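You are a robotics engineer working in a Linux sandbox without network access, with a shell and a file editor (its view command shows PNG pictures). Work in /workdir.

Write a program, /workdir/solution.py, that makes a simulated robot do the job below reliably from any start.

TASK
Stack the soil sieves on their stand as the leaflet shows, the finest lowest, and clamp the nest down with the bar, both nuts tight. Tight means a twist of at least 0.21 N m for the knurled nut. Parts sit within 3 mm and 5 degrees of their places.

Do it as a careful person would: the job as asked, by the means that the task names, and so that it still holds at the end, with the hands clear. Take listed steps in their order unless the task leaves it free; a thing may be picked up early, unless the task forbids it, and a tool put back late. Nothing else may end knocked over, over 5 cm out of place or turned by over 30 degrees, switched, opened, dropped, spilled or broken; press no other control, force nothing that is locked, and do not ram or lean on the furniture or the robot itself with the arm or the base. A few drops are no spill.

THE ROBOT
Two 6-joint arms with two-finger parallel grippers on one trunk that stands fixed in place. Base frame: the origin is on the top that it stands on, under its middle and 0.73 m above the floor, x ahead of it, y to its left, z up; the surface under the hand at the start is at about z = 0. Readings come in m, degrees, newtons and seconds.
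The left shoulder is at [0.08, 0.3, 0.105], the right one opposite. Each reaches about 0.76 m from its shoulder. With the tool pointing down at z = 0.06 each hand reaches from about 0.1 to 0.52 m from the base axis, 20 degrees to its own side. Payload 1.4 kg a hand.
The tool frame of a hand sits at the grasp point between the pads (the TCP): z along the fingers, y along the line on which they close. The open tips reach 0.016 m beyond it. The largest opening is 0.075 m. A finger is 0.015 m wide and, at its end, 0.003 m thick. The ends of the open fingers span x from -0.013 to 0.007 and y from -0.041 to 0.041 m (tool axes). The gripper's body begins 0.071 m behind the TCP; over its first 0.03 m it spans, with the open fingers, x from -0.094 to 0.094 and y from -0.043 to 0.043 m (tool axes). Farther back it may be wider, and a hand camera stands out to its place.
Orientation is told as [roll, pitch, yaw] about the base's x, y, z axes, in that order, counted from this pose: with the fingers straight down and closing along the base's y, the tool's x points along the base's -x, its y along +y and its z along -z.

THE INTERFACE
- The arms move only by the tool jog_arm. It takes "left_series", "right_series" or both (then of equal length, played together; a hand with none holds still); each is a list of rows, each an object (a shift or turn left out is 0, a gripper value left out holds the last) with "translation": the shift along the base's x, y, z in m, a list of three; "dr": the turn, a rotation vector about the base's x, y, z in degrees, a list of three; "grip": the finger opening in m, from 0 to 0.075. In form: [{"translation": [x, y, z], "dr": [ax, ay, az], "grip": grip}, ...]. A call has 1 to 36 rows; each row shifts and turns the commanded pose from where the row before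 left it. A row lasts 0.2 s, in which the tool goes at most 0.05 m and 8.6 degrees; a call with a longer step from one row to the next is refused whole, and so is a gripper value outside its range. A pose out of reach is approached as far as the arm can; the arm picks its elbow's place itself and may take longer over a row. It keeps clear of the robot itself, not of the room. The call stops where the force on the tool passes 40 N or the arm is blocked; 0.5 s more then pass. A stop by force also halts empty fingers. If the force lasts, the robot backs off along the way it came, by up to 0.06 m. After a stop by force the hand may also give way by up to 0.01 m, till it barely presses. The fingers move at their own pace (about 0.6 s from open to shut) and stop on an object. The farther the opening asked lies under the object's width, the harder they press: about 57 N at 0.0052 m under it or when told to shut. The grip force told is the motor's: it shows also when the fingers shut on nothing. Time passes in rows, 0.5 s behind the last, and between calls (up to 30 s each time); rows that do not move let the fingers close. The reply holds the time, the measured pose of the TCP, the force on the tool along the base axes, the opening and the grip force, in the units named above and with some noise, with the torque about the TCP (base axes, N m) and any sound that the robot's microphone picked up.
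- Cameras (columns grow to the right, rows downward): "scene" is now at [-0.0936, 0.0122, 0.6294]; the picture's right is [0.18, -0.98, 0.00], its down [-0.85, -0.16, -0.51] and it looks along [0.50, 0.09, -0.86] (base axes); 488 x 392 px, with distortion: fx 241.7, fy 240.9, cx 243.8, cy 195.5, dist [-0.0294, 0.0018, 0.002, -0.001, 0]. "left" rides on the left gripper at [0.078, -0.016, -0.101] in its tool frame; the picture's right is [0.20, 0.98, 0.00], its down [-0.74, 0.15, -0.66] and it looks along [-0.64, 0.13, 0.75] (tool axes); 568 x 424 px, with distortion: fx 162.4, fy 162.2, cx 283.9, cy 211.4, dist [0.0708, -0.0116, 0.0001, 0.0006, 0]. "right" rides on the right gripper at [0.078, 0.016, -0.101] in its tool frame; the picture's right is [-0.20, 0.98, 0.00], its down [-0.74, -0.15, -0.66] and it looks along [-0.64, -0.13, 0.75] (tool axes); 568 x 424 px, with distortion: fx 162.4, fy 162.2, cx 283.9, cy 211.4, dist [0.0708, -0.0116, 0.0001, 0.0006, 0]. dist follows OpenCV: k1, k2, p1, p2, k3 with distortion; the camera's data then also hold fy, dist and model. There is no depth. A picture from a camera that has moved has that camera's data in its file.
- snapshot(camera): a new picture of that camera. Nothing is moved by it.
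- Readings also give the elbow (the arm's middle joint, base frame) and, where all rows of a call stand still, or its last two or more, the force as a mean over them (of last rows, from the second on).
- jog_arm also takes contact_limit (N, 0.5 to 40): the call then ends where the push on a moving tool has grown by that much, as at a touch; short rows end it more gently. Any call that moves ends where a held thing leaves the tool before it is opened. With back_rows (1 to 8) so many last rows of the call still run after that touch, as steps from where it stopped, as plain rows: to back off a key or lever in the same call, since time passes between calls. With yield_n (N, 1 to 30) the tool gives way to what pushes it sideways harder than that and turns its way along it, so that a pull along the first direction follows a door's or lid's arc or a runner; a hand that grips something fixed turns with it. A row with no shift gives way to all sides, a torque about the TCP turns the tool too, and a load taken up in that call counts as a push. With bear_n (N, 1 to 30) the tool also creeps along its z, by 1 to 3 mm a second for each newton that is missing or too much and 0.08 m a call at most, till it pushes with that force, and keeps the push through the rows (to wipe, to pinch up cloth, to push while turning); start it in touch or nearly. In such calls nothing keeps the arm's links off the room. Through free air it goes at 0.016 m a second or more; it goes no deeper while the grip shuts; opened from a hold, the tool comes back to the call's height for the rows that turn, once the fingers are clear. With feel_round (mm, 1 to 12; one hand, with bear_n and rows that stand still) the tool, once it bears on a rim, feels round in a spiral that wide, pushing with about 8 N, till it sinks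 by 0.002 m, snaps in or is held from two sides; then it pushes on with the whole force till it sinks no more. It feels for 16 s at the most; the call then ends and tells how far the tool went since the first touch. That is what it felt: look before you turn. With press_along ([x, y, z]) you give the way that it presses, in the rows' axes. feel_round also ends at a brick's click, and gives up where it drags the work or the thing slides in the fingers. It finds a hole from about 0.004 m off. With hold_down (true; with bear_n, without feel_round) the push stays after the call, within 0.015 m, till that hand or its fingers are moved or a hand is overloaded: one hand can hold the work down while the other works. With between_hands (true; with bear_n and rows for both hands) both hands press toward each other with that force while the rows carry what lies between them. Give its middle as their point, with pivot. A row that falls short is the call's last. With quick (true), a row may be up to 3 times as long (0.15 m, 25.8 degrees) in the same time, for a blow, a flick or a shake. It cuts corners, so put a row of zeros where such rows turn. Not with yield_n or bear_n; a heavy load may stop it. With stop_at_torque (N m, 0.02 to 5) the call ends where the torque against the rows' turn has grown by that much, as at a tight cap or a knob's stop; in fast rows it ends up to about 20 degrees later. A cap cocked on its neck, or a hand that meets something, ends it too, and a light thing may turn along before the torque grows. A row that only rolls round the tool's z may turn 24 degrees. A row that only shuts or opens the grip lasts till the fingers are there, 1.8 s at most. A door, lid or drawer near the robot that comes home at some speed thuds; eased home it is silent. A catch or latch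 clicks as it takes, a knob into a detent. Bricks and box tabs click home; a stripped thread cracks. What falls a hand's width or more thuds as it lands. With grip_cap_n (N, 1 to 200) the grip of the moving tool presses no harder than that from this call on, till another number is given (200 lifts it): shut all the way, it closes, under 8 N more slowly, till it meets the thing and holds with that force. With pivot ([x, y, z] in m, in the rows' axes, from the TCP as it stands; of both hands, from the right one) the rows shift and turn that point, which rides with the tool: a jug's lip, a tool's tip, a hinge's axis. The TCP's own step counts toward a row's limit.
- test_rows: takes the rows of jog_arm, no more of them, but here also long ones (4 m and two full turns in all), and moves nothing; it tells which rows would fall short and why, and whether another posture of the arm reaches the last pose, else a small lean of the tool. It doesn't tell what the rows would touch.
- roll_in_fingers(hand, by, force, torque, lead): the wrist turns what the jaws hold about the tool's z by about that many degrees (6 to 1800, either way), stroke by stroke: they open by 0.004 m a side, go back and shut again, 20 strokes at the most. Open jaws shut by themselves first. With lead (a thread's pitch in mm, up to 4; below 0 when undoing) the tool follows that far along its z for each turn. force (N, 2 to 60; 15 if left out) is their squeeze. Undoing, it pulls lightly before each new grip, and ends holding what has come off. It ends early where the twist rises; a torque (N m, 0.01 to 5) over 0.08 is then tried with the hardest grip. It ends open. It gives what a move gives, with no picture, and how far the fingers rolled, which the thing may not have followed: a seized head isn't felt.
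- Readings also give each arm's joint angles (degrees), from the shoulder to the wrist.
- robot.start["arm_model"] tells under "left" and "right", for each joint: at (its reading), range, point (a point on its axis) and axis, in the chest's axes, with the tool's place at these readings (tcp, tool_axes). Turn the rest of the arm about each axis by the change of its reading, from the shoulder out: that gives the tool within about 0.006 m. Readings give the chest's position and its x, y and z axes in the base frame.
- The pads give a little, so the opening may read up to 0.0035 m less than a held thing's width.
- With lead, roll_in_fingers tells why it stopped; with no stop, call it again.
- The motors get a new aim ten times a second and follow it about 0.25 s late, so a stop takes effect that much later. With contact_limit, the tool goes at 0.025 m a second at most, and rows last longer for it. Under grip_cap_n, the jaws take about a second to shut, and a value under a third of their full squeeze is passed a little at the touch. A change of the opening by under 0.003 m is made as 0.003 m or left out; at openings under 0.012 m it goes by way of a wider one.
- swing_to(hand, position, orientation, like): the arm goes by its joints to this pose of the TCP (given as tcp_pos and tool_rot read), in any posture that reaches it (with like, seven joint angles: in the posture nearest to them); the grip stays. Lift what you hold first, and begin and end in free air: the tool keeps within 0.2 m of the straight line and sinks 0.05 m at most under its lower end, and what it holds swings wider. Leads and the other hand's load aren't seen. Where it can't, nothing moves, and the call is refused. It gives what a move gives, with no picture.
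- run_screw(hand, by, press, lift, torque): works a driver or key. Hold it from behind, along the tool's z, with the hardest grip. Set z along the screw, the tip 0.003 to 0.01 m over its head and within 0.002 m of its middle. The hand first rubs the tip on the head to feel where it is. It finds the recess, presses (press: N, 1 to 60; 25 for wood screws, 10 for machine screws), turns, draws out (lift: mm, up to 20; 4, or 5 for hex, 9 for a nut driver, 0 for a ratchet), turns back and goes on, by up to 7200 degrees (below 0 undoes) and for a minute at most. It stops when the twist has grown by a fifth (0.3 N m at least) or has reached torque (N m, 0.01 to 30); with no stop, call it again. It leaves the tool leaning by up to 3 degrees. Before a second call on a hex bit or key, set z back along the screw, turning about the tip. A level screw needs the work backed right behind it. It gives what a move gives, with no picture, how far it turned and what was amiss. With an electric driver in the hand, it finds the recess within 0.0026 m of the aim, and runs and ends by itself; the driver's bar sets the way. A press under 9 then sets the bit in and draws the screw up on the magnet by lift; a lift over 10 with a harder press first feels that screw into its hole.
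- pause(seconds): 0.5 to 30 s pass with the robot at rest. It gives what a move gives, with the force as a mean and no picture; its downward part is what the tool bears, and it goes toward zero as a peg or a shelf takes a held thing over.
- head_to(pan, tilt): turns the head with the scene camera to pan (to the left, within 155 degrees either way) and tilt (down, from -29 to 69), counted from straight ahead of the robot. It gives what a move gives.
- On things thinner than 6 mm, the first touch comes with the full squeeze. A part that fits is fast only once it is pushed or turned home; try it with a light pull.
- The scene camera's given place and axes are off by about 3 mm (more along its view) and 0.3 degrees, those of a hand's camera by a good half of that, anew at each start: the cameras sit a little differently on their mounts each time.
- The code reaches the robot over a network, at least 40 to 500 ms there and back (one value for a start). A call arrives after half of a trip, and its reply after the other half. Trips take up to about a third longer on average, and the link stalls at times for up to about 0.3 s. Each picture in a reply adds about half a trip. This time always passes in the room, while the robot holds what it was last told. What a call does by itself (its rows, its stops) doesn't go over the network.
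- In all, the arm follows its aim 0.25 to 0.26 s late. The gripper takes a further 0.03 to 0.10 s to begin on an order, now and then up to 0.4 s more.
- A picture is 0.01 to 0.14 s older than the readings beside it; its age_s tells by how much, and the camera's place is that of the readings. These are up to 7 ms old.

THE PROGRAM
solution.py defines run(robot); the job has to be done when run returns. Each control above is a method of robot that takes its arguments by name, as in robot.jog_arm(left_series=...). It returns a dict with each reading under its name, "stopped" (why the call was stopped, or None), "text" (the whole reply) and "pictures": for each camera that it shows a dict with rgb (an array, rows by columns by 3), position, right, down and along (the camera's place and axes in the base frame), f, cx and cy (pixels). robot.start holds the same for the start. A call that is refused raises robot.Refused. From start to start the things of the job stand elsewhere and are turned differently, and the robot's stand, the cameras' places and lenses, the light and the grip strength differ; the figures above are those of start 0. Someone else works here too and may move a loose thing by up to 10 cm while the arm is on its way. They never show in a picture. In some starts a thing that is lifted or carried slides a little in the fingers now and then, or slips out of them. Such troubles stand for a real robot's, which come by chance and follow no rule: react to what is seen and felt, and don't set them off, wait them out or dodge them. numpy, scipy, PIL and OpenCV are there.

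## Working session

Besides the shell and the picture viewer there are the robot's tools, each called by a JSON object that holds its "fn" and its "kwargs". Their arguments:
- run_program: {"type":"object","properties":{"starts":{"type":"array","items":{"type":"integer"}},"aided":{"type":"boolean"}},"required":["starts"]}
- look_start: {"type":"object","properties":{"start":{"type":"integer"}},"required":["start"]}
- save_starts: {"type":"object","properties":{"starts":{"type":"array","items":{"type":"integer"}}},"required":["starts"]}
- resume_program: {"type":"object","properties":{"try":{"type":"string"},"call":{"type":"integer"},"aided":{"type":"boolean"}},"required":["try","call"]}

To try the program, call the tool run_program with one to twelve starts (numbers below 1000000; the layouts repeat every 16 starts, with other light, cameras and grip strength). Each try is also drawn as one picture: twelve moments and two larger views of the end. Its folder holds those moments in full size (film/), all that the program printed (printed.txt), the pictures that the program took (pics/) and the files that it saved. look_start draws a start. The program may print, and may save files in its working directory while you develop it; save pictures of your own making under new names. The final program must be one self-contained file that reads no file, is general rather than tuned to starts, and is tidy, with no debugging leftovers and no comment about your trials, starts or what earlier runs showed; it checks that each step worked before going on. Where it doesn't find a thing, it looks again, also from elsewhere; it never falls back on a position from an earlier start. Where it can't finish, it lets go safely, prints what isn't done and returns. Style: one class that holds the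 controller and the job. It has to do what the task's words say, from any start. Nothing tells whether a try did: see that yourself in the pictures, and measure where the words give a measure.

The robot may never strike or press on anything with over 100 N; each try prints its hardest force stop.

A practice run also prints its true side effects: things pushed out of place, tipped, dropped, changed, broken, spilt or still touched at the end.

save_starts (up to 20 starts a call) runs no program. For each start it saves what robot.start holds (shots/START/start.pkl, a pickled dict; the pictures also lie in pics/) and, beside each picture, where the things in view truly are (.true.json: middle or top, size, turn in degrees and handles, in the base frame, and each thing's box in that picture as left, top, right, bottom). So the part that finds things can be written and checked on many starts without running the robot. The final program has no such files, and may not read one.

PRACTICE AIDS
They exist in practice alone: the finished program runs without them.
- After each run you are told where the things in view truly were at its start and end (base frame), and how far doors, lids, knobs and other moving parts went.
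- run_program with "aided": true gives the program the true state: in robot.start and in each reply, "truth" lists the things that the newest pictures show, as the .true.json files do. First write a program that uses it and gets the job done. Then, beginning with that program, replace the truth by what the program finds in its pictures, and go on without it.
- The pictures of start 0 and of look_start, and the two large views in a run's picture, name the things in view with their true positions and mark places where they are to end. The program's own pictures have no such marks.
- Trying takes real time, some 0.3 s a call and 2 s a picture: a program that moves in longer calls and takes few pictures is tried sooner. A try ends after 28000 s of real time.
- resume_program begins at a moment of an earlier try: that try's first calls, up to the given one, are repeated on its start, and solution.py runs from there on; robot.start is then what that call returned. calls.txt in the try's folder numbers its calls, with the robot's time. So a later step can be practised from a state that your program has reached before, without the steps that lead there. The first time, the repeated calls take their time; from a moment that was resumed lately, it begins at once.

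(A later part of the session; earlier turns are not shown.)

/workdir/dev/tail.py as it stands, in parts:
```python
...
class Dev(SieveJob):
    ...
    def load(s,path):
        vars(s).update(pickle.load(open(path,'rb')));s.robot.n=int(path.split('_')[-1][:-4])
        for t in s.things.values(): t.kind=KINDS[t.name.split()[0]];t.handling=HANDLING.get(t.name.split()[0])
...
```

View /workdir/start0/pics/000_scene.png

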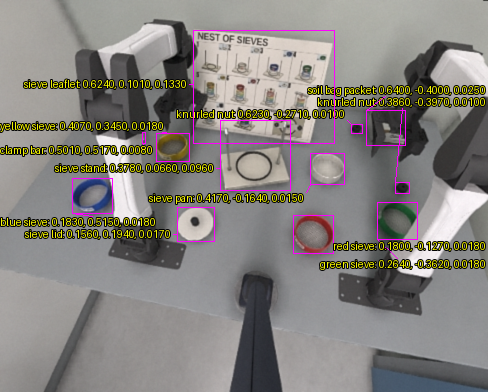

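View /workdir/dev/leaf.png

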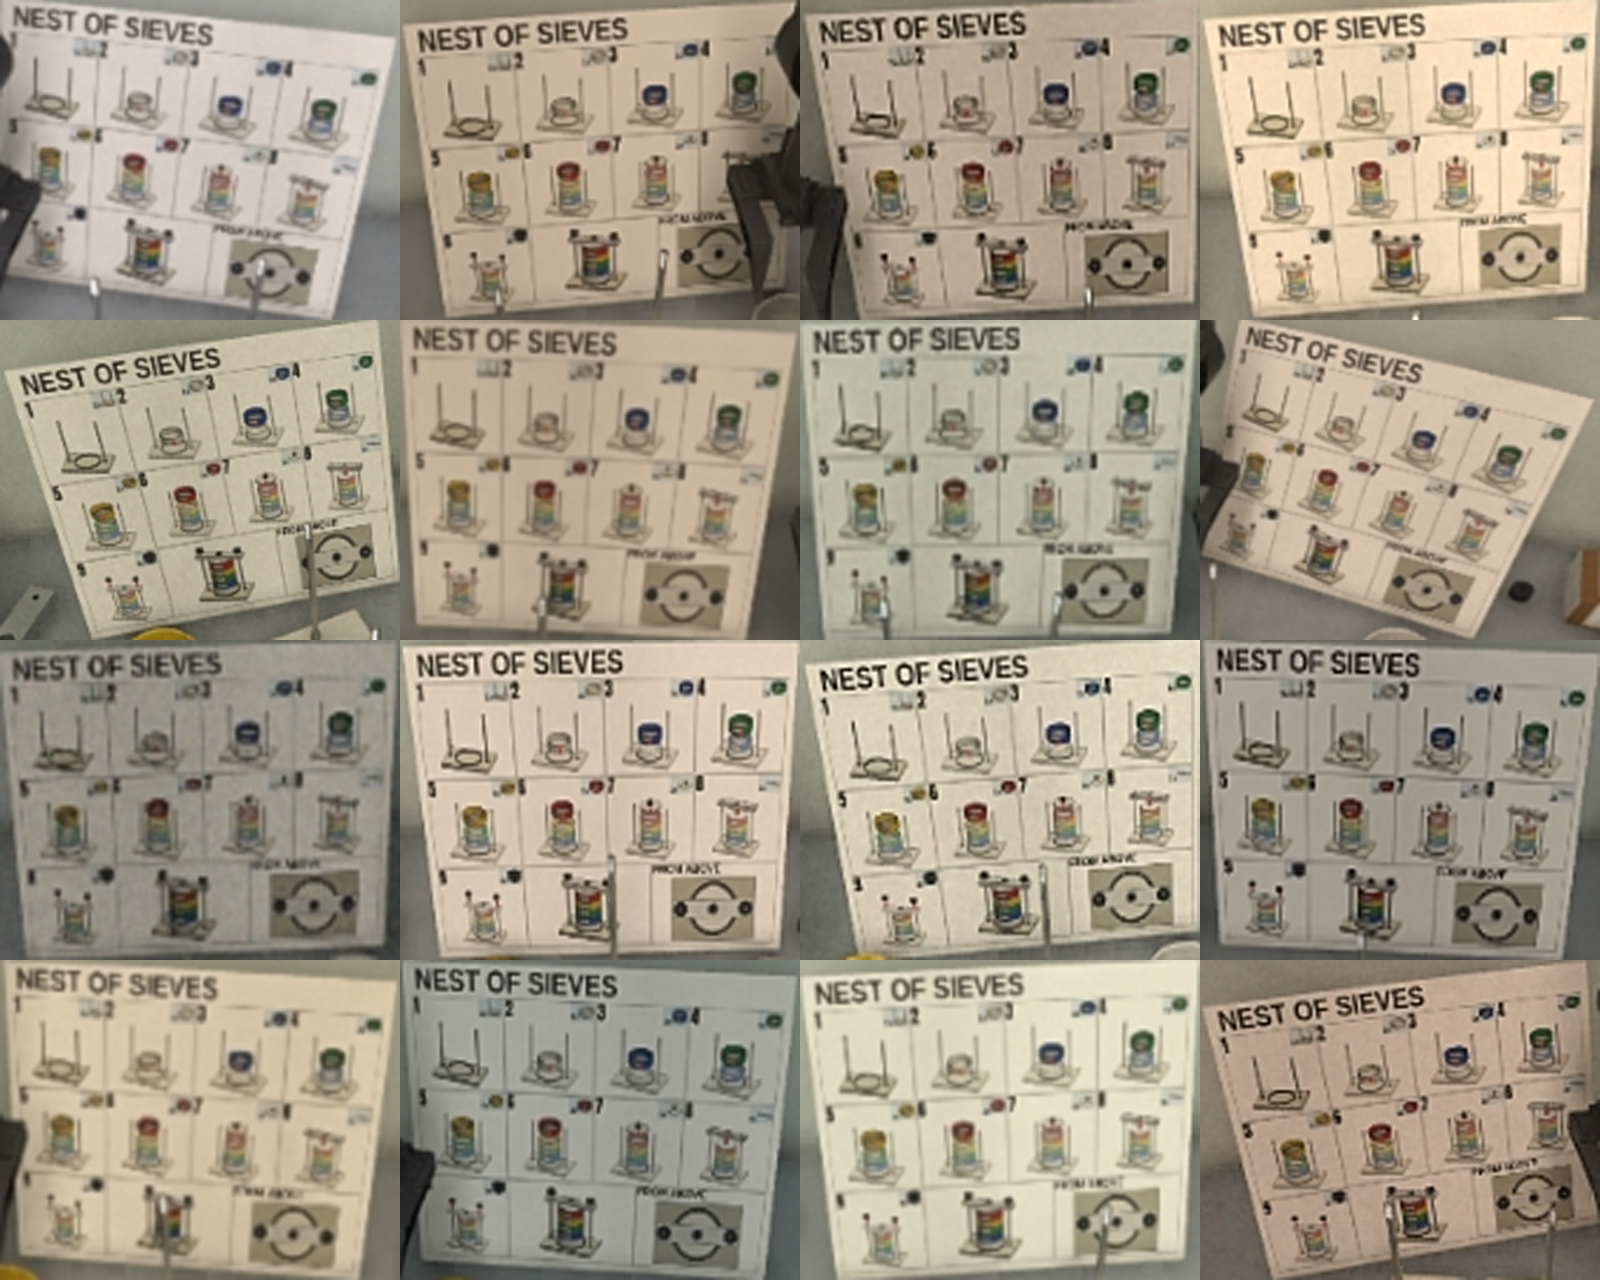

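```bash
cd /workdir; cat dev/plan.py; cat runs/013_start6/out.txt | cut -c1-220 | head -120; cat shots/6/pics/000_scene.true.json | python3 -c "
import json,sys
for t in json.load(sys.stdin)['things']: print(t)"
```

```text
exec(open('/workdir/dev/lib.py').read())
for s in range(16):
    j=fake(s);print('---',s,j.state[j.stand.slots].round(2))
    for n in ('pan',*SIEVES,'lid','bar','nut 1','nut 2'):
        t=j.things[n];out=[]
        for rod in ((-1,1) if 'nut' in n else (0,)):
          t.rod=rod
          for h in SIDE:
            a=b=''
            for tilt in range(0,52,4):
                G=[shift(-.005,sd,t.handling.height)@pointing(0,tilt) for sd in {t.handling.aside,-t.handling.aside}]
                f=lambda m:'.' if m<0 else str(min(9,int(m*5)))
                a+=f(max(j.stance_to_take(h,t,g)[0] for g in G));b+=f(max(j.stance_to_fit(h,t,g)[0] for g in G))
            out.append('%s %s>%s'%(h[0],a,b))
        print('%6s'%n,j.state[t.slots].round(2),*out)
        if 'nut' not in n: j.assume(t,(0,0,0),.001,t.handling.seat,True)
  route right 5 0.3s room 0.009
  #59 jog_ r 21 t113.4 [0.2881, -0.3095, 0.4697] F [-0.7, -1.0, -3.6] T [0.02, 0.01, 0.05] w 0.026 0.0   
CHOOSE blue 1.95 left tilt 28 [-0.005  -0.0488  0.031 ] 1.4s
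  route left 3 0.2s room 0.022
  #60 jog_ l 13 t118.2 [0.2398, 0.3067, 0.0683] F [-0.8, 1.1, 0.5] T [-0.01, 0.03, -0.04] w 0.0258 0.0   
  @61 l sight blue True sc 0.61 ev 274 su 2.2 d [ 0.   0.8 -2.7 -0.3  0.2  0.4] [0.2168 0.3461 0.    ]
  @61 l sight lid True sc 0.76 ev 124 su 2.5 d [-1.  -1.4 -0.4 -0.4 -0.1 -0. ] [0.2481 0.2121 0.    ]
  #62 jog_ l 2 t119.7 [0.2402, 0.3049, 0.0565] F [0.0, 1.7, 2.6] T [0.04, 0.08, -0.05] w 0.0258 0.1   
  @63 l sight blue True sc 0.61 ev 272 su 1.3 d [-0.2  0.5 -1.1  0.1  0.1  0.2] [0.217  0.3468 0.    ]
  #64 jog_ l 14 t123.4 [0.24, 0.304, 0.0302] F [1.6, -0.2, 0.6] T [0.0, 0.04, -0.07] w 0.0258 0.1   {'contact_limit': 6}
  @65 l sight blue True sc 0.61 ev 243 su 0.9 d [ 0.3  0.7 -0.2  0.2  0.   0.1] [0.217  0.3467 0.    ]
  #66 jog_ l 1 t124.8 [0.24, 0.3041, 0.03] F [1.1, -0.2, 1.2] T [-0.01, 0.02, -0.01] w 0.003 53.8   
  #67 jog_ l 4 t126.2 [0.2419, 0.3042, 0.0596] F [0.8, -1.0, -3.5] T [-0.06, -0.05, 0.0] w 0.003 54.3   
  @68 l watch blue True sc 0.60 ev 234 su 3.6 d [-0.4  0.3 -1.2 -0.3  0.6  0.6] [10.2 49.3 29.3] lean 0.7
== MARK took 68 real 16 [([0.39, -0.018, 0.096], 0)]
  route left 5 0.7s room 0.011
  #69 jog_ l 24 t132.8 [0.3414, -0.0145, 0.0894] F [-0.9, 1.2, -0.7] T [0.05, 0.03, 0.02] w 0.003 54.3   
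  @70 l watch blue True sc 0.56 ev 234 su 2.1 d [-0.8  0.1 -0.8  0.   0.1 -0.1] [10.5 48.4 28.6] lean 0.5
  @70 l sight stand True sc 0.58 ev 365 su 7.3 d [ 1.   0.6 -1.9  0.6  0.2 -0.8] [ 0.3879 -0.0196 90.0127]
  @70 l sight pan False sc 0.36 ev 78 su 0.4 d [-0.4 -0.2 -0.2 -0.1 -0.1 -0.1] [ 0.001  -0.0006  0.    ]
  #71 jog_ l 1 t134.2 [0.3452, -0.016, 0.0833] F [-3.1, 0.1, 0.9] T [0.08, 0.09, 0.03] w 0.003 54.0   
  @72 l watch blue True sc 0.54 ev 235 su 0.9 d [-0.3 -0.1 -0.8  0.1  0.3 -0. ] [11.1 47.6 28.6] lean 0.2
  @72 l sight stand True sc 0.59 ev 372 su 5.8 d [ 0.2  0.4 -1.3  0.5  0.3 -0.7] [ 0.3879 -0.0197 90.0505]
  @72 l sight pan False sc 0.36 ev 80 su 0.6 d [-0.2 -0.5 -0.2 -0.1 -0.1 -0.1] [ 0.001  -0.0006  0.    ]
   miss [-0.9857  1.2377 12.3656  0.136  -0.1432  0.2295]
  #73 jog_ l 1 t135.6 [0.3461, -0.0176, 0.0826] F [-4.5, 3.6, -2.3] T [-0.02, 0.03, 0.02] w 0.003 54.1   
  #74 jog_ l 1 t136.5 [0.3474, -0.0181, 0.0843] F [1.4, -1.8, 0.8] T [0.07, 0.04, 0.02] w 0.003 53.8   
  #75 jog_ l 1 t137.3 [0.3466, -0.0175, 0.0843] F [-1.3, 1.7, -1.7] T [0.0, 0.02, 0.05] w 0.003 54.1   
  @76 l watch blue True sc 0.55 ev 235 su 0.3 d [ 0.1  0.1  0.5 -0.1 -0.2 -0. ] [10.8 47.6 29.1] lean 0.3
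  @76 l sight stand True sc 0.58 ev 402 su 0.8 d [ 0.5  0.3 -0.3  0.1  0.  -0.2] [ 0.3879 -0.0197 90.0548]
  @76 l sight pan False sc 0.30 ev 88 su 1.1 d [-0.5 -0.8  0.2 -0.1 -0.  -0. ] [ 0.001  -0.0006  0.    ]
   miss [ 0.2404 -1.2873 12.963  -0.2111  0.1536 -0.4573]
  @77 l watch blue True sc 0.56 ev 236 su 0.0 d [ 0.   0.   0.1 -0.  -0.  -0. ] [10.8 47.6 29.3] lean 0.3
  @77 l sight stand True sc 0.58 ev 407 su 2.3 d [-0.1  0.5 -0.7  0.2  0.2 -0.4] [ 0.3879 -0.0197 90.0707]
  @77 l sight pan False sc 0.33 ev 89 su 1.2 d [-0.6 -0.7  0.3 -0.1 -0.   0. ] [ 0.001  -0.0006  0.    ]
   miss [ 0.2608 -1.4384 12.7371 -0.2746  0.0817 -0.5549]
  @78 l watch blue True sc 0.55 ev 235 su 0.0 d [-0.  0. -0.  0. -0. -0.] [10.9 47.5 29.4] lean 0.3
  @78 l sight stand True sc 0.57 ev 409 su 1.1 d [-0.1  0.3 -0.5  0.1  0.1 -0.3] [ 0.3879 -0.0197 90.08  ]
  @78 l sight pan False sc 0.31 ev 89 su 1.5 d [-0.6 -0.8  0.3 -0.2 -0.   0. ] [ 0.001  -0.0006  0.    ]
   miss [ 0.2532 -1.4645 12.6742 -0.3001  0.0872 -0.5861]
  #79 jog_ l 1 t139.8 [0.345, -0.0165, 0.0796] F [4.9, -2.9, 0.4] T [0.0, 0.06, -0.05] w 0.003 53.6   
  #80 jog_ l 1 t140.6 [0.3456, -0.0163, 0.0792] F [0.0, 0.2, -2.1] T [0.01, 0.08, -0.02] w 0.003 54.1   
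  #81 jog_ l 1 t141.4 [0.3477, -0.0179, 0.0825] F [-1.4, 1.3, -1.7] T [0.01, -0.01, 0.01] w 0.003 53.9   
  @82 l watch blue True sc 0.54 ev 233 su 0.1 d [-0.2 -0.  -0.3  0.   0.1 -0. ] [11.1 47.3 29.2] lean 0.3
  @82 l sight stand True sc 0.58 ev 402 su 1.1 d [-0.3  0.4 -0.4  0.1  0.1 -0.3] [ 0.3879 -0.0197 90.0889]
  @82 l sight pan False sc 0.28 ev 89 su 1.4 d [-0.6 -0.7 -0.4 -0.1 -0.  -0.1] [ 0.001  -0.0006  0.    ]
   miss [ 1.3116 -1.0472 11.0699 -0.3105 -0.199   0.0866]
  #83 jog_ l 1 t142.8 [0.3462, -0.0163, 0.0809] F [-1.6, 3.9, -1.7] T [-0.08, 0.04, -0.01] w 0.003 54.0   
  #84 jog_ l 1 t143.6 [0.347, -0.0167, 0.0811] F [-3.3, 1.3, -0.2] T [0.01, 0.04, -0.01] w 0.003 54.0   
  #85 jog_ l 1 t144.4 [0.3465, -0.0168, 0.0809] F [1.1, -1.1, 0.4] T [0.04, 0.02, 0.01] w 0.003 54.4   
  @86 l watch blue True sc 0.53 ev 238 su 4.0 d [-0.9 -0.1 -1.5  0.1  0.4 -0.1] [11.9 46.1 28.2] lean 0.3
  @86 l sight stand True sc 0.59 ev 393 su 1.8 d [-1.   0.1  0.2  0.2  0.  -0.2] [ 0.3879 -0.0198 90.0925]
  @86 l sight pan False sc 0.38 ev 79 su 2.4 d [-1.2 -0.8  0.4 -0.1 -0.   0. ] [ 0.001  -0.0006  0.    ]
   miss [-0.7387  1.666   9.9699  0.2506 -0.1748  0.4689]
  #87 jog_ l 1 t145.8 [0.3478, -0.0181, 0.0798] F [-4.1, 2.1, -1.3] T [0.05, 0.0, 0.02] w 0.003 54.4   
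  #88 jog_ l 1 t146.6 [0.3468, -0.0176, 0.0791] F [2.3, -3.1, 0.1] T [0.06, 0.05, 0.02] w 0.003 54.1   
  #89 jog_ l 1 t147.4 [0.346, -0.0182, 0.0796] F [4.7, -4.0, 0.2] T [0.06, 0.12, 0.0] w 0.003 53.8   
  @90 l watch blue True sc 0.58 ev 235 su 0.3 d [-0.4  0.1 -0.1 -0.  -0.   0. ] [11.9 45.7 28.1] lean 0.2
  @90 l sight stand True sc 0.59 ev 399 su 3.5 d [-1.5  0.6  0.1  0.1 -0.   0. ] [ 0.3879 -0.0198 90.0907]
  @90 l sight pan False sc 0.38 ev 77 su 2.3 d [-1.4 -0.5  0.3 -0.1 -0.  -0.1] [ 0.001  -0.0006  0.    ]
   miss [-1.0774  0.1782  8.564  -0.1173 -0.1161  0.0244]
  #91 jog_ l 1 t148.8 [0.3475, -0.0192, 0.082] F [0.3, -0.2, -0.4] T [-0.04, 0.08, 0.02] w 0.003 53.8   
  #92 jog_ l 1 t149.6 [0.348, -0.0182, 0.0797] F [0.8, -1.5, 2.8] T [0.0, -0.26, -0.03] w 0.003 54.3   
  #93 jog_ l 1 t150.4 [0.3471, -0.019, 0.0798] F [2.8, -2.0, 0.5] T [0.03, 0.02, -0.04] w 0.003 53.8   
  @94 l watch blue True sc 0.53 ev 237 su 1.0 d [-0.4 -0.  -0.8  0.1  0.2 -0. ] [12.4 45.2 27.4] lean 0.2
  @94 l sight stand True sc 0.59 ev 423 su 2.6 d [ 0.2 -0.5  0.8 -0.  -0.3  0.4] [ 0.3879 -0.0198 90.0772]
  @94 l sight pan False sc 0.27 ev 83 su 2.0 d [-0.9 -0.9  0.1 -0.2 -0.1 -0.1] [ 0.001  -0.0006  0.    ]
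   miss [-0.587   0.1526  9.3927  0.1746 -0.0614  0.1773]
  #95 jog_ l 7 t152.1 [0.3483, -0.0194, 0.0783] F [1.6, -0.6, 0.8] T [-0.03, -0.09, 0.03] w 0.003 53.9 stopped in row 3 (left hand): the force on the tool changed by as much  {'contact_limit': 3}
  @96 l watch blue True sc 0.52 ev 237 su 0.5 d [-0.1  0.3 -0.6  0.1  0.3  0.3] [12.5 45.1 26.7] lean 0.6
  @96 l sight stand True sc 0.59 ev 427 su 2.4 d [ 0.5 -0.7  0.7 -0.  -0.3  0.3] [ 0.3879 -0.0198 90.0688]
  @96 l sight pan False sc 0.44 ev 84 su 2.5 d [-0.7  1.  -0.2  0.3  0.1  0.2] [ 0.001  -0.0006  0.    ]
   down True [ 0.3997  0.1455  8.9214  0.1593 -0.5159  0.3656]
  #97 jog_ l 1 t153.7 [0.3478, -0.0187, 0.0779] F [-0.9, 0.4, -2.2] T [-0.04, -0.01, 0.0] w 0.026 0.0   
  #98 jog_ l 3 t154.9 [0.3484, -0.0191, 0.1039] F [-1.0, 0.7, -2.1] T [-0.02, -0.03, 0.04] w 0.026 0.1   
  @99 l sight stand False sc 0.43 ev 633 su 0.7 d [ 0.   0.  -0.  -0.1 -0.2  0.3] [ 0.3879 -0.0198 90.0688]
  @99 l sight blue False sc 0.25 ev 258 su 3.2 d [ 0.2  1.4  2.1 -0.1  0.1  0.4] [ 0.0011 -0.001   0.    ]
== MARK blue 99 real 55 [([0.39, -0.018, 0.096], 0), ([0.393, -0.018, 0.062], 7)]
  route left 4 0.3s room 0.015
  #100 jog_ l 18 t160.0 [0.2817, 0.305, 0.4493] F [0.1, -1.2, 2.3] T [0.03, 0.07, 0.02] w 0.026 0.1   
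CHOOSE green 1.94 right tilt 32 [-0.005   0.0488  0.031 ] 1.4s
  route right 3 0.2s room 0.022
  #101 jog_ r 13 t164.8 [0.2478, -0.3303, 0.0802] F [-0.4, -0.1, 1.8] T [0.0, 0.05, 0.01] w 0.026 0.1   
  @102 r sight green True sc 0.59 ev 246 su 0.7 d [-0.9  1.   0.1 -0.2 -0.  -0.1] [ 0.2264 -0.3753  0.    ]
  @102 r sight red True sc 0.64 ev 154 su 0.3 d [-0.   0.3  0.9 -0.  -0.1 -0. ] [ 0.2717 -0.2011  0.    ]
  #103 jog_ r 2 t166.3 [0.2452, -0.3313, 0.0647] F [1.3, 0.6, 0.6] T [0.02, 0.03, 0.02] w 0.026 0.0   
  #104 jog_ r 1 t167.1 [0.2461, -0.3317, 0.0648] F [-1.7, -1.6, -1.2] T [0.01, 0.04, 0.02] w 0.026 0.1   
  @105 r sight green True sc 0.58 ev 247 su 1.1 d [ 1.1  0.2 -0.2 -0.  -0.  -0.1] [ 0.2264 -0.3746  0.    ]
  #106 jog_ r 13 t170.7 [0.2483, -0.3299, 0.0406] F [-0.6, -0.1, 2.6] T [0.03, 0.04, 0.01] w 0.026 0.1   {'contact_limit': 6}
  @107 r sight green True sc 0.60 ev 232 su 0.1 d [ 0.   0.  -0.3 -0.  -0.  -0. ] [ 0.2263 -0.3746  0.    ]
  #108 jog_ r 1 t171.8 [0.2471, -0.3305, 0.0384] F [2.2, 0.7, 1.0] T [-0.02, 0.07, 0.03] w 0.026 0.0   
  #109 jog_ r 1 t172.8 [0.2471, -0.3313, 0.0381] F [-2.5, 0.4, 0.6] T [-0.03, -0.01, 0.01] w 0.003 54.1   
  #110 jog_ r 4 t174.3 [0.2474, -0.3307, 0.0677] F [0.5, -0.2, -3.2] T [-0.02, -0.12, -0.04] w 0.003 53.7   
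  @111 r watch green True sc 0.62 ev 225 su 6.5 d [-1.7  0.5 -2.3 -0.3 -1.3 -0.8] [ 13.2 -49.9  26.7] lean 0.7
== MARK took 111 real 71 [([0.39, -0.018, 0.096], 0)]
  route right 6 0.6s room 0.010
  #112 jog_ r 25 t181.0 [0.345, -0.0013, 0.1262] F [0.0, 0.9, 1.3] T [-0.06, 0.06, -0.05] w 0.003 54.0   
  @113 r watch green True sc 0.58 ev 224 su 0.4 d [ 0.1  0.2 -0.5  0.  -0.2 -0.2] [ 13.3 -49.8  26.2] lean 0.6
  @113 r sight stand True sc 0.52 ev 430 su 2.6 d [ 0.2 -0.7 -0.3  0.4 -0.1  0.6] [ 0.3881 -0.0198 90.0734]
  @113 r sight blue False sc 0.41 ev 124 su 1.6 d [-1.1 -0.2  0.9 -0.2 -0.  -0.2] [ 0.0011 -0.001   0.    ]
  #114 jog_ r 1 t182.6 [0.344, 0.002, 0.1205] F [-0.2, -0.1, 1.6] T [-0.08, 0.06, -0.02] w 0.003 53.8   
  @115 r watch green True sc 0.58 ev 223 su 0.0 d [ 0.   0.  -0.1 -0.  -0.   0. ] [ 13.3 -49.6  26.2] lean 0.2
  @115 r sight stand True sc 0.52 ev 424 su 2.9 d [ 1.1 -0.3  0.7  0.3  0.1  0.4] [ 0.3881 -0.0198 90.0789]
  @115 r sight blue False sc 0.41 ev 122 su 0.5 d [-0.2 -0.1  0.7 -0.1 -0.  -0.1] [ 0.0011 -0.001   0.    ]
   miss [ 0.4957  0.0786 12.8093  0.0741 -0.3299  0.1412]
  #116 jog_ r 1 t184.0 [0.344, 0.0017, 0.118] F [0.0, 0.4, 0.4] T [-0.07, 0.0, 0.01] w 0.003 54.2   
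  #117 jog_ r 1 t184.8 [0.3442, 0.0028, 0.1172] F [-1.3, -0.9, 1.2] T [-0.07, -0.06, -0.01] w 0.003 54.1   
  #118 jog_ r 1 t185.6 [0.3443, 0.0032, 0.1171] F [-3.1, -2.1, -1.3] T [-0.02, -0.09, -0.01] w 0.003 53.6   
  @119 r watch green True sc 0.59 ev 227 su 7.0 d [ 1.  -0.2 -1.3 -0.3 -0.6 -0.6] [ 14.1 -48.4  25.2] lean 0.9
  @119 r sight stand True sc 0.54 ev 423 su 1.8 d [ 0.9 -0.   0.   0.2 -0.1  0.3] [ 0.3881 -0.0198 90.0809]
  @119 r sight blue False sc 0.39 ev 114 su 0.3 d [-0.2 -0.   0.5  0.  -0.1 -0.2] [ 0.0011 -0.001   0.    ]
   miss [-0.3277  0.0718  9.6441  0.0991 -0.9763 -0.3346]
  #120 jog_ r 6 t187.2 [0.3435, 0.0027, 0.1173] F [-2.0, -2.3, -2.4] T [0.02, -0.04, 0.01] w 0.003 54.0 stopped in row 2 (right hand): the force on the tool changed by as muc  {'contact_limit': 3}
  @121 r watch green True sc 0.62 ev 226 su 0.6 d [ 0.3  0.4 -0.4 -0.  -0.2 -0.3] [ 14.1 -48.1  24.6] lean 1.1
  @121 r sight stand True sc 0.56 ev 418 su 1.4 d [0.7 0.2 0.2 0.2 0.  0.2] [ 0.3881 -0.0197 90.0843]
  @121 r sight blue True sc 0.49 ev 108 su 0.6 d [-0.1  0.2  0.5  0.1 -0.1 -0.3] [ 0.0015 -0.0011  0.    ]
   down True [-1.4979 -1.3519 10.2031 -0.1925 -1.165  -0.4303]
  #122 jog_ r 1 t188.8 [0.3433, 0.0028, 0.1174] F [0.4, -0.2, -0.1] T [-0.05, 0.0, 0.0] w 0.026 0.1   
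  #123 jog_ r 3 t190.0 [0.3433, 0.0039, 0.1417] F [-1.2, -1.6, -3.3] T [0.04, -0.06, 0.03] w 0.026 0.0   
  @124 r sight stand False sc 0.38 ev 561 su 3.8 d [ 0.3  1.5 -0.7  0.1 -0.3  0.1] [ 0.3881 -0.0197 90.0848]
{'name': 'sieve stand', 'centre': [0.39, -0.018, 0.096], 'size': [0.2, 0.135, 0.191], 'yaw': 90.0, 'tilt': 0, 'foot_top_z': [0.0, 0.191], 'box': [216, 156, 277, 213]}
{'name': 'sieve pan', 'centre': [0.437, -0.53, 0.015], 'size': [0.1, 0.1, 0.03], 'yaw': -44.0, 'tilt': 0, 'foot_top_z': [0.0, 0.03], 'box': [368, 177, 372, 186]}
{'name': 'blue sieve', 'centre': [0.219, 0.348, 0.018], 'size': [0.1, 0.1, 0.035], 'yaw': -92.0, 'tilt': 0, 'foot_top_z': [0.0, 0.035], 'box': [113, 224, 144, 258]}
{'name': 'green sieve', 'centre': [0.228, -0.372, 0.018], 'size': [0.1, 0.1, 0.035], 'yaw': 120.0, 'tilt': 0, 'foot_top_z': [0.0, 0.035], 'box': [344, 216, 367, 247]}
{'name': 'yellow sieve', 'centre': [0.391, 0.159, 0.018], 'size': [0.1, 0.1, 0.035], 'yaw': -87.0, 'tilt': 0, 'foot_top_z': [0.0, 0.035], 'box': [179, 180, 210, 208]}
{'name': 'red sieve', 'centre': [0.273, -0.199, 0.018], 'size': [0.1, 0.1, 0.035], 'yaw': -73.0, 'tilt': 0, 'foot_top_z': [0.0, 0.035], 'box': [288, 206, 321, 238]}
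{'name': 'sieve lid', 'centre': [0.251, 0.214, 0.017], 'size': [0.1, 0.1, 0.033], 'yaw': -168.0, 'tilt': 0, 'foot_top_z': [0.0, 0.033], 'handles': [[0.251, 0.214, 0.023]], 'box': [157, 219, 190, 248]}
{'name': 'clamp bar', 'centre': [0.47, 0.364, 0.008], 'size': [0.192, 0.038, 0.016], 'yaw': 87.0, 'tilt': 0, 'foot_top_z': [0.0, 0.016], 'box': [115, 175, 170, 186]}
{'name': 'knurled nut', 'centre': [0.499, -0.35, 0.01], 'size': [0.032, 0.032, 0.02], 'yaw': -76.0, 'tilt': 0, 'foot_top_z': [0.0, 0.02], 'box': [327, 166, 336, 174]}
{'name': 'knurled nut', 'centre': [0.434, -0.36, 0.01], 'size': [0.032, 0.032, 0.02], 'yaw': 94.0, 'tilt': 0, 'foot_top_z': [0.0, 0.02], 'box': [334, 178, 344, 188]}
{'name': 'sieve leaflet', 'centre': [0.624, -0.056, 0.133], 'size': [0.42, 0.193, 0.265], 'yaw': -90.0, 'tilt': 0, 'foot_top_z': [0.0, 0.265], 'box': [193, 83, 317, 169]}
{'name': 'soil bag packet', 'centre': [0.64, -0.5, 0.025], 'size': [0.16, 0.11, 0.05], 'yaw': -86.0, 'tilt': 0, 'foot_top_z': [0.0, 0.05], 'box': [339, 129, 380, 158]}
```

```bash
cd /workdir; cat dev/fric.py; OMP_NUM_THREADS=1 python3 dev/fric.py 13 | head -70
```

```text
exec(open('/workdir/dev/lib.py').read())
D=runlog(int(sys.argv[1]));st=D.log[0][2]
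for h in SIDE:
    cmd=tcp_of(st,h);qp=backward(SHOULDER[h],cmd);cp=qp
    for i,(n,k,o) in enumerate(D.log):
        if n!='jog_arm' or h+'_series' not in k: continue
        for r in k[h+'_series']: cmd=stepped(cmd,np.r_[r.get('translation',[0]*3),np.radians(r.get('dr',[0]*3))])
        T=tcp_of(o,h);q=backward(SHOULDER[h],T);qc=backward(SHOULDER[h],cmd)
        Jm=np.array([gap(forward(SHOULDER[h],q+1e-3*e),forward(SHOULDER[h],q)) for e in np.eye(6)])/np.radians(1e-3)
        tau=Jm@np.r_[o[h+'_force'],o[h+'_torque']]
        print(h[0],i+D.n0,'dcmd',(qc-cp).round(1),'dq',(q-qp).round(1),'err',(qc-q).round(2),'tau',tau.round(2),'STOP' if o['stopped'] else '');qp=q;cp=qc
        if o['stopped']: cmd=T
l 60 dcmd [-6.2  0.5 62.3 -5.8 15.7 32.8] dq [-5.7  0.7 62.2 -5.7 15.1 31.9] err [-0.54 -0.17  0.03 -0.07  0.58  0.9 ] tau [ 0.16 -0.02  0.11  0.22  0.16 -0.1 ] 
l 62 dcmd [-1.2  0.1  2.9 -3.   1.1  1.4] dq [-1.3 -0.2  3.  -3.1  1.   1.4] err [-0.48  0.09 -0.06  0.01  0.63  0.92] tau [ 0.26 -0.32 -0.66 -0.01  0.36 -0.15] 
l 64 dcmd [-0.1  1.8  5.5 -6.9  0.1  0.2] dq [-0.8  2.   5.2 -6.5  0.8  1.2] err [ 0.19 -0.15  0.24 -0.39  0.01 -0.07] tau [-0.11 -0.18 -0.62 -0.37 -0.03 -0.03] 
l 66 dcmd [ 0. -0.  0.  0. -0. -0.] dq [-0.  -0.3  0.2 -0.2  0.  -0.1] err [ 0.2   0.1   0.03 -0.21 -0.03 -0.02] tau [-0.05 -0.25 -0.67 -0.31 -0.    0.02] 
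l 67 dcmd [ 0.  -1.5 -6.3  7.8 -0.  -0. ] dq [ 0.2 -1.1 -6.4  7.4 -0.1 -0.1] err [ 0.05 -0.32  0.1   0.22  0.08  0.06] tau [-0.19  0.46  0.77 -0.08 -0.3   0.1 ] 
l 69 dcmd [-37.3  55.9 -56.5   1.  -35.4 -69.8] dq [-37.1  55.5 -56.7   2.  -35.4 -69.6] err [-0.16  0.14  0.22 -0.79  0.06 -0.14] tau [0.07 0.36 0.66 0.45 0.06 0.06] 
l 71 dcmd [ 0.2  1.  -0.1 -1.  -0.1 -0.4] dq [ 0.2  1.   0.  -1.  -0.  -0.3] err [-0.2   0.17  0.07 -0.78 -0.01 -0.27] tau [-0.92 -0.19  0.45  0.61 -0.39  0.2 ] 
l 73 dcmd [ 0.1  0.4 -0.7  0.4 -0.3 -0.2] dq [-0.1  0.4 -0.4  0.  -0.  -0. ] err [-0.02  0.1  -0.15 -0.42 -0.31 -0.48] tau [-0.38  1.07  2.23  1.49 -0.12  0.21] 
l 74 dcmd [ 0.2 -0.1 -0.2  0.4 -0.3 -0.2] dq [ 0.2  0.1 -0.5  0.3 -0.5 -0.6] err [-0.09 -0.07  0.09 -0.31 -0.07 -0.15] tau [-0.05 -0.3  -0.76 -0.5  -0.02 -0.02] 
l 75 dcmd [-0.1 -0.2  0.2  0.1  0.2  0.3] dq [-0.   0.  -0.1  0.3 -0.   0. ] err [-0.15 -0.25  0.4  -0.53  0.19  0.16] tau [0.12 0.75 1.09 0.61 0.08 0.1 ] 
l 79 dcmd [-0.1 -0.1  0.9 -0.9  0.5  0.6] dq [-0.2 -0.1  1.1 -0.8  0.4  0.4] err [-0.08 -0.24  0.2  -0.57  0.31  0.35] tau [ 0.67 -0.26 -1.56 -1.29  0.21 -0.22] 
l 80 dcmd [ 0.1  0.  -0.2 -0.   0.1  0.2] dq [ 0.1 -0.   0.2 -0.3  0.   0.2] err [-0.1  -0.18 -0.18 -0.33  0.41  0.31] tau [0.04 0.92 0.74 0.21 0.02 0.01] 
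l 81 dcmd [-0.   0.1 -0.4  0.2  0.1 -0. ] dq [ 0.1  0.1 -0.7  0.2 -0.  -0. ] err [-0.17 -0.19  0.17 -0.29  0.54  0.28] tau [-0.06  0.74  1.02  0.54  0.03  0.06] 
l 83 dcmd [-0.1  0.   0.3  0.1  0.1 -0.1] dq [-0.2 -0.1  0.4  0.1  0.5 -0.1] err [-0.03 -0.04  0.07 -0.35  0.1   0.32] tau [0.6  0.76 1.52 0.98 0.2  0.06] 
l 84 dcmd [ 0.1  0.2 -0.1 -0.1 -0.4  0. ] dq [ 0.1  0.1 -0.1 -0.1 -0.2  0.1] err [-0.    0.04  0.06 -0.3  -0.18  0.25] tau [-0.68  0.19  0.97  0.82 -0.28  0.15] 
l 85 dcmd [ 0.   0.1 -0.   0.  -0.3 -0.1] dq [ 0.   0.1 -0.   0.1 -0.2 -0. ] err [ 0.02  0.07  0.1  -0.36 -0.29  0.21] tau [ 0.04 -0.16 -0.49 -0.35  0.02 -0.03] 
l 87 dcmd [ 0.1  0.4 -0.3  0.  -0.5 -0.5] dq [ 0.2  0.6 -0.6  0.2 -0.7 -0.2] err [-0.09 -0.18  0.41 -0.55 -0.14 -0.05] tau [-0.68  0.68  1.6   1.15 -0.19  0.18] 
l 88 dcmd [-0.1 -0.3  0.3 -0.2  0.2 -0.3] dq [-0.  -0.2  0.4 -0.2 -0.1 -0.2] err [-0.18 -0.25  0.29 -0.56  0.08 -0.15] tau [-0.14 -0.06 -0.97 -0.83 -0.05 -0.05] 
l 89 dcmd [-0.1 -0.1 -0.1 -0.   0.2 -0.1] dq [-0.2 -0.4  0.5 -0.5  0.2  0. ] err [-0.06  0.07 -0.3  -0.07  0.11 -0.28] tau [ 0.35 -0.11 -1.58 -1.34  0.09 -0.13] 
l 91 dcmd [ 0.1  0.4 -0.7  0.5 -0.  -0.1] dq [ 0.   0.1 -0.6  0.3 -0.  -0.1] err [-0.01  0.33 -0.35  0.16  0.07 -0.34] tau [ 0.06  0.18  0.06 -0.03 -0.05  0.04] 
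l 92 dcmd [ 0.   0.3 -0.   0.2 -0.  -0.1] dq [ 0.1  0.5 -0.4  0.5  0.  -0.3] err [-0.08  0.07 -0.04 -0.08  0.04 -0.11] tau [-0.21 -1.37 -1.46 -0.71  0.02 -0.17] 
l 93 dcmd [-0.1 -0.3  0.3 -0.2 -0.   0.2] dq [-0.2 -0.1  0.2 -0.2  0.   0.1] err [ 0.02 -0.04  0.06 -0.09 -0.05  0.  ] tau [ 0.28 -0.25 -1.02 -0.8   0.1  -0.14] 
l 95 dcmd [ 0.1  0.5  2.2 -2.7 -0.3 -0.2] dq [ 0.1  0.1  0.3 -0.6 -0.  -0.1] err [ 0.08  0.36  1.96 -2.15 -0.31 -0.14] tau [ 0.37 -0.45 -0.75 -0.5   0.16 -0.08] STOP
l 97 dcmd [-0.1 -0.4 -2.   2.2  0.3  0.1] dq [ 0.  -0.2  0.3 -0.2 -0.  -0. ] err [-0.02  0.18 -0.34  0.16  0.01  0.02] tau [-0.17  0.89  0.88  0.3  -0.03  0.03] 
l 98 dcmd [ 0.1 -0.5 -5.5  6.  -0.  -0. ] dq [ 0.  -0.3 -5.5  5.8 -0.  -0. ] err [ 0.01  0.02 -0.35  0.33 -0.   -0.01] tau [-0.08  0.83  0.9   0.36  0.03  0.06] 
l 100 dcmd [ 44.1 -58.5  -2.1   2.   19.3  36.6] dq [ 45.7 -58.9  -2.2   2.8  17.8  35.9] err [-1.53  0.42 -0.29 -0.47  1.5   0.59] tau [-0.25 -0.37 -0.74 -0.46 -0.17  0.03] 
r 59 dcmd [-44.3 -47.7 -25.4  22.9 -15.6 -23.7] dq [-44.9 -47.  -26.9  24.  -14.6 -23.3] err [ 0.61 -0.72  1.5  -1.1  -1.   -0.36] tau [-0.18  0.5   1.2   0.9  -0.12  0.02] 
r 101 dcmd [  1.7  -5.9  66.2  -7.7 -16.1 -28.2] dq [  1.6  -6.6  66.7  -7.9 -16.  -27.5] err [ 0.72 -0.01  1.07 -0.99 -1.16 -1.  ] tau [-0.02 -0.24 -0.48 -0.02 -0.07  0.04] 
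r 103 dcmd [ 0.2 -0.1  3.3 -3.2 -0.6 -0.2] dq [ 0.1 -0.8  3.9 -3.2 -0.5 -0.2] err [ 0.83  0.71  0.53 -1.03 -1.34 -1.05] tau [ 0.17 -0.12 -0.49 -0.32  0.13 -0.04] 
r 104 dcmd [ 0.1  0.6 -0.5  0.  -0.2 -0. ] dq [ 0.3  0.6 -0.2 -0.1 -0.6 -0.3] err [ 0.62  0.77  0.24 -0.96 -0.94 -0.81] tau [-0.33  0.31  0.86  0.54 -0.23  0.12] 
r 106 dcmd [ 0.   1.3  5.5 -6.9  0.3  0. ] dq [ 0.6  1.6  5.  -6.5 -0.2 -0.5] err [ 0.03  0.48  0.69 -1.41 -0.41 -0.26] tau [-0.03 -0.36 -0.68 -0.06 -0.08  0.03] 
r 108 dcmd [-0.5 -0.4  0.5 -0.3  0.5  0.5] dq [-0.1 -0.2  0.6 -0.3 -0.1 -0. ] err [-0.41  0.22  0.64 -1.39  0.19  0.28] tau [ 0.23 -0.24 -0.86 -0.52  0.11 -0.02] 
r 109 dcmd [ 0.  0.  0. -0.  0.  0.] dq [-0.9 -0.3  0.2 -0.3  1.   0.7] err [ 0.54  0.54  0.44 -1.1  -0.78 -0.47] tau [ 0.01  0.06  0.45  0.49 -0.01  0.06] 
r 110 dcmd [-0.1 -1.3 -6.5  7.7  0.1  0.1] dq [ 0.2 -1.  -6.5  7.5 -0.1 -0.1] err [ 0.2   0.24  0.44 -0.86 -0.66 -0.25] tau [-0.06  0.39  0.86  0.06  0.03 -0.07] 
r 112 dcmd [ 41.4  52.  -51.8   0.1  35.7  58.5] dq [ 41.6  52.6 -52.6   0.9  34.7  58.3] err [ 0.01 -0.32  1.16 -1.65  0.3  -0.12] tau [ 0.21 -0.41 -0.51 -0.17  0.1  -0.07] 
r 114 dcmd [ 0.1  0.4  0.7 -1.1  0.7 -0. ] dq [ 0.1  0.3  1.  -1.5  0.7  0.1] err [-0.05 -0.22  0.86 -1.29  0.29 -0.29] tau [ 0.01 -0.53 -0.4   0.    0.02 -0.04] 
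r 116 dcmd [-0.   0.3  0.4 -0.5  0.1 -0.2] dq [-0.1  0.   0.5 -0.5  0.1 -0. ] err [-0.   -0.    0.79 -1.26  0.32 -0.47] tau [ 0.12 -0.11 -0.16 -0.05  0.01  0.02] 
r 117 dcmd [ 0.   0.2 -0.1  0.   0.  -0.2] dq [ 0.1  0.3 -0.2 -0.1  0.  -0.2] err [-0.01 -0.06  0.89 -1.16  0.31 -0.44] tau [ 0.13 -0.49 -0.02  0.25 -0.   -0.01] 
r 118 dcmd [-0.  -0.1  0.1  0.1 -0.   0. ] dq [ 0.   0.1 -0.1  0.   0.   0.1] err [-0.05 -0.22  1.08 -1.09  0.27 -0.49] tau [ 0.33  0.42  1.3   0.9   0.05 -0.08] 
r 120 dcmd [-0.4  1.2  1.1 -1.4  0.9  0.4] dq [ 0.   0.  -0.2  0.4 -0.  -0. ] err [-0.47  0.93  2.37 -2.84  1.13 -0.04] tau [-0.04  0.87  1.52  0.86 -0.07 -0.05] STOP
r 122 dcmd [ 0.5 -0.9 -2.4  2.8 -1.1  0. ] dq [-0.1 -0.   0.  -0.   0.4  0. ] err [ 0.12  0.01 -0.02  0.01 -0.37 -0.  ] tau [-0.18  0.08  0.03  0.01 -0.11  0.03] 
r 123 dcmd [-0.1 -0.2 -5.9  6.1  0.   0.1] dq [ 0.1 -0.1 -5.4  5.4  0.  -0.1] err [-0.04 -0.12 -0.51  0.77 -0.35  0.18] tau [-0.06  1.16  1.49  0.67 -0.1   0.  ] 
r 125 dcmd [-43.6 -46.  -12.2   5.  -19.6 -31. ] dq [-43.2 -46.6 -11.9   5.6 -19.6 -30.6] err [-0.36  0.44 -0.75  0.14 -0.35 -0.15] tau [ 0.02 -0.08 -0.11 -0.    0.01  0.02] 
r 126 dcmd [ 61.4  87.6 -39.9   3.3  -0.7  -1.2] dq [ 61.2  87.9 -40.2   3.1  -1.   -1.8] err [-0.09  0.17 -0.43  0.24 -0.1   0.39] tau [-0.03  0.57  1.39  1.51 -0.03 -0.03] 
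r 127 dcmd [-0.1  1.1 -1.7  0.7  0.6  0.6] dq [-0.1  1.8 -3.2  1.2  0.7  0.4] err [-0.12 -0.5   1.07 -0.22 -0.14  0.57] tau [-0.19 -0.53 -0.54 -0.4  -0.08 -0.03] 
r 128 dcmd [-0.  -0.7  1.5 -0.4 -0.   0.2] dq [-0.1 -0.8  2.3 -0.7  0.1  0.4] err [-0.04 -0.35  0.24  0.04 -0.29  0.4 ] tau [-0.01  1.46  1.65  1.27 -0.01 -0.02] 
r 129 dcmd [ 0.1  0.1 -0.8  0.2 -0.2 -0.2] dq [ 0.1 -0.2 -0.1 -0.1 -0.  -0. ] err [-0.1  -0.07 -0.41  0.39 -0.42  0.27] tau [ 0.02 -0.94 -2.13 -2.27  0.01  0.05] 
r 131 dcmd [-0.  -0.9  4.5 -3.8 -0.3 -0.1] dq [-0.1 -0.9  4.4 -3.7  0.   0. ] err [ 0.02 -0.09 -0.3   0.24 -0.76  0.09] tau [ 0.42 -0.85 -1.61 -1.53  0.13 -0.02] 
r 133 dcmd [ 0.1 -0.8  7.6 -6.8 -0.4 -0.2] dq [ 0.  -1.3  5.2 -3.8 -0.  -0. ] err [ 0.06  0.38  2.1  -2.72 -1.11 -0.07] tau [ 0.66 -0.7  -1.67 -1.61  0.21 -0.07] STOP
r 134 dcmd [-0.1  1.1 -8.3  7.4  0.8 -0.1] dq [-0.1  1.4 -6.6  4.2 -0.1 -0.1] err [ 0.09  0.08  0.36  0.47 -0.19 -0.03] tau [-0.61  1.16  2.33  2.3  -0.19  0.06] 
r 135 dcmd [ 0.1  0.1  0.3  0.5 -0.2 -0. ] dq [ 0.3  0.2 -0.3  1.1 -0.8 -0.1] err [-0.09 -0.07  0.98 -0.2   0.43  0.08] tau [-0.35 -0.64 -0.57 -0.33 -0.05  0.05] 
```

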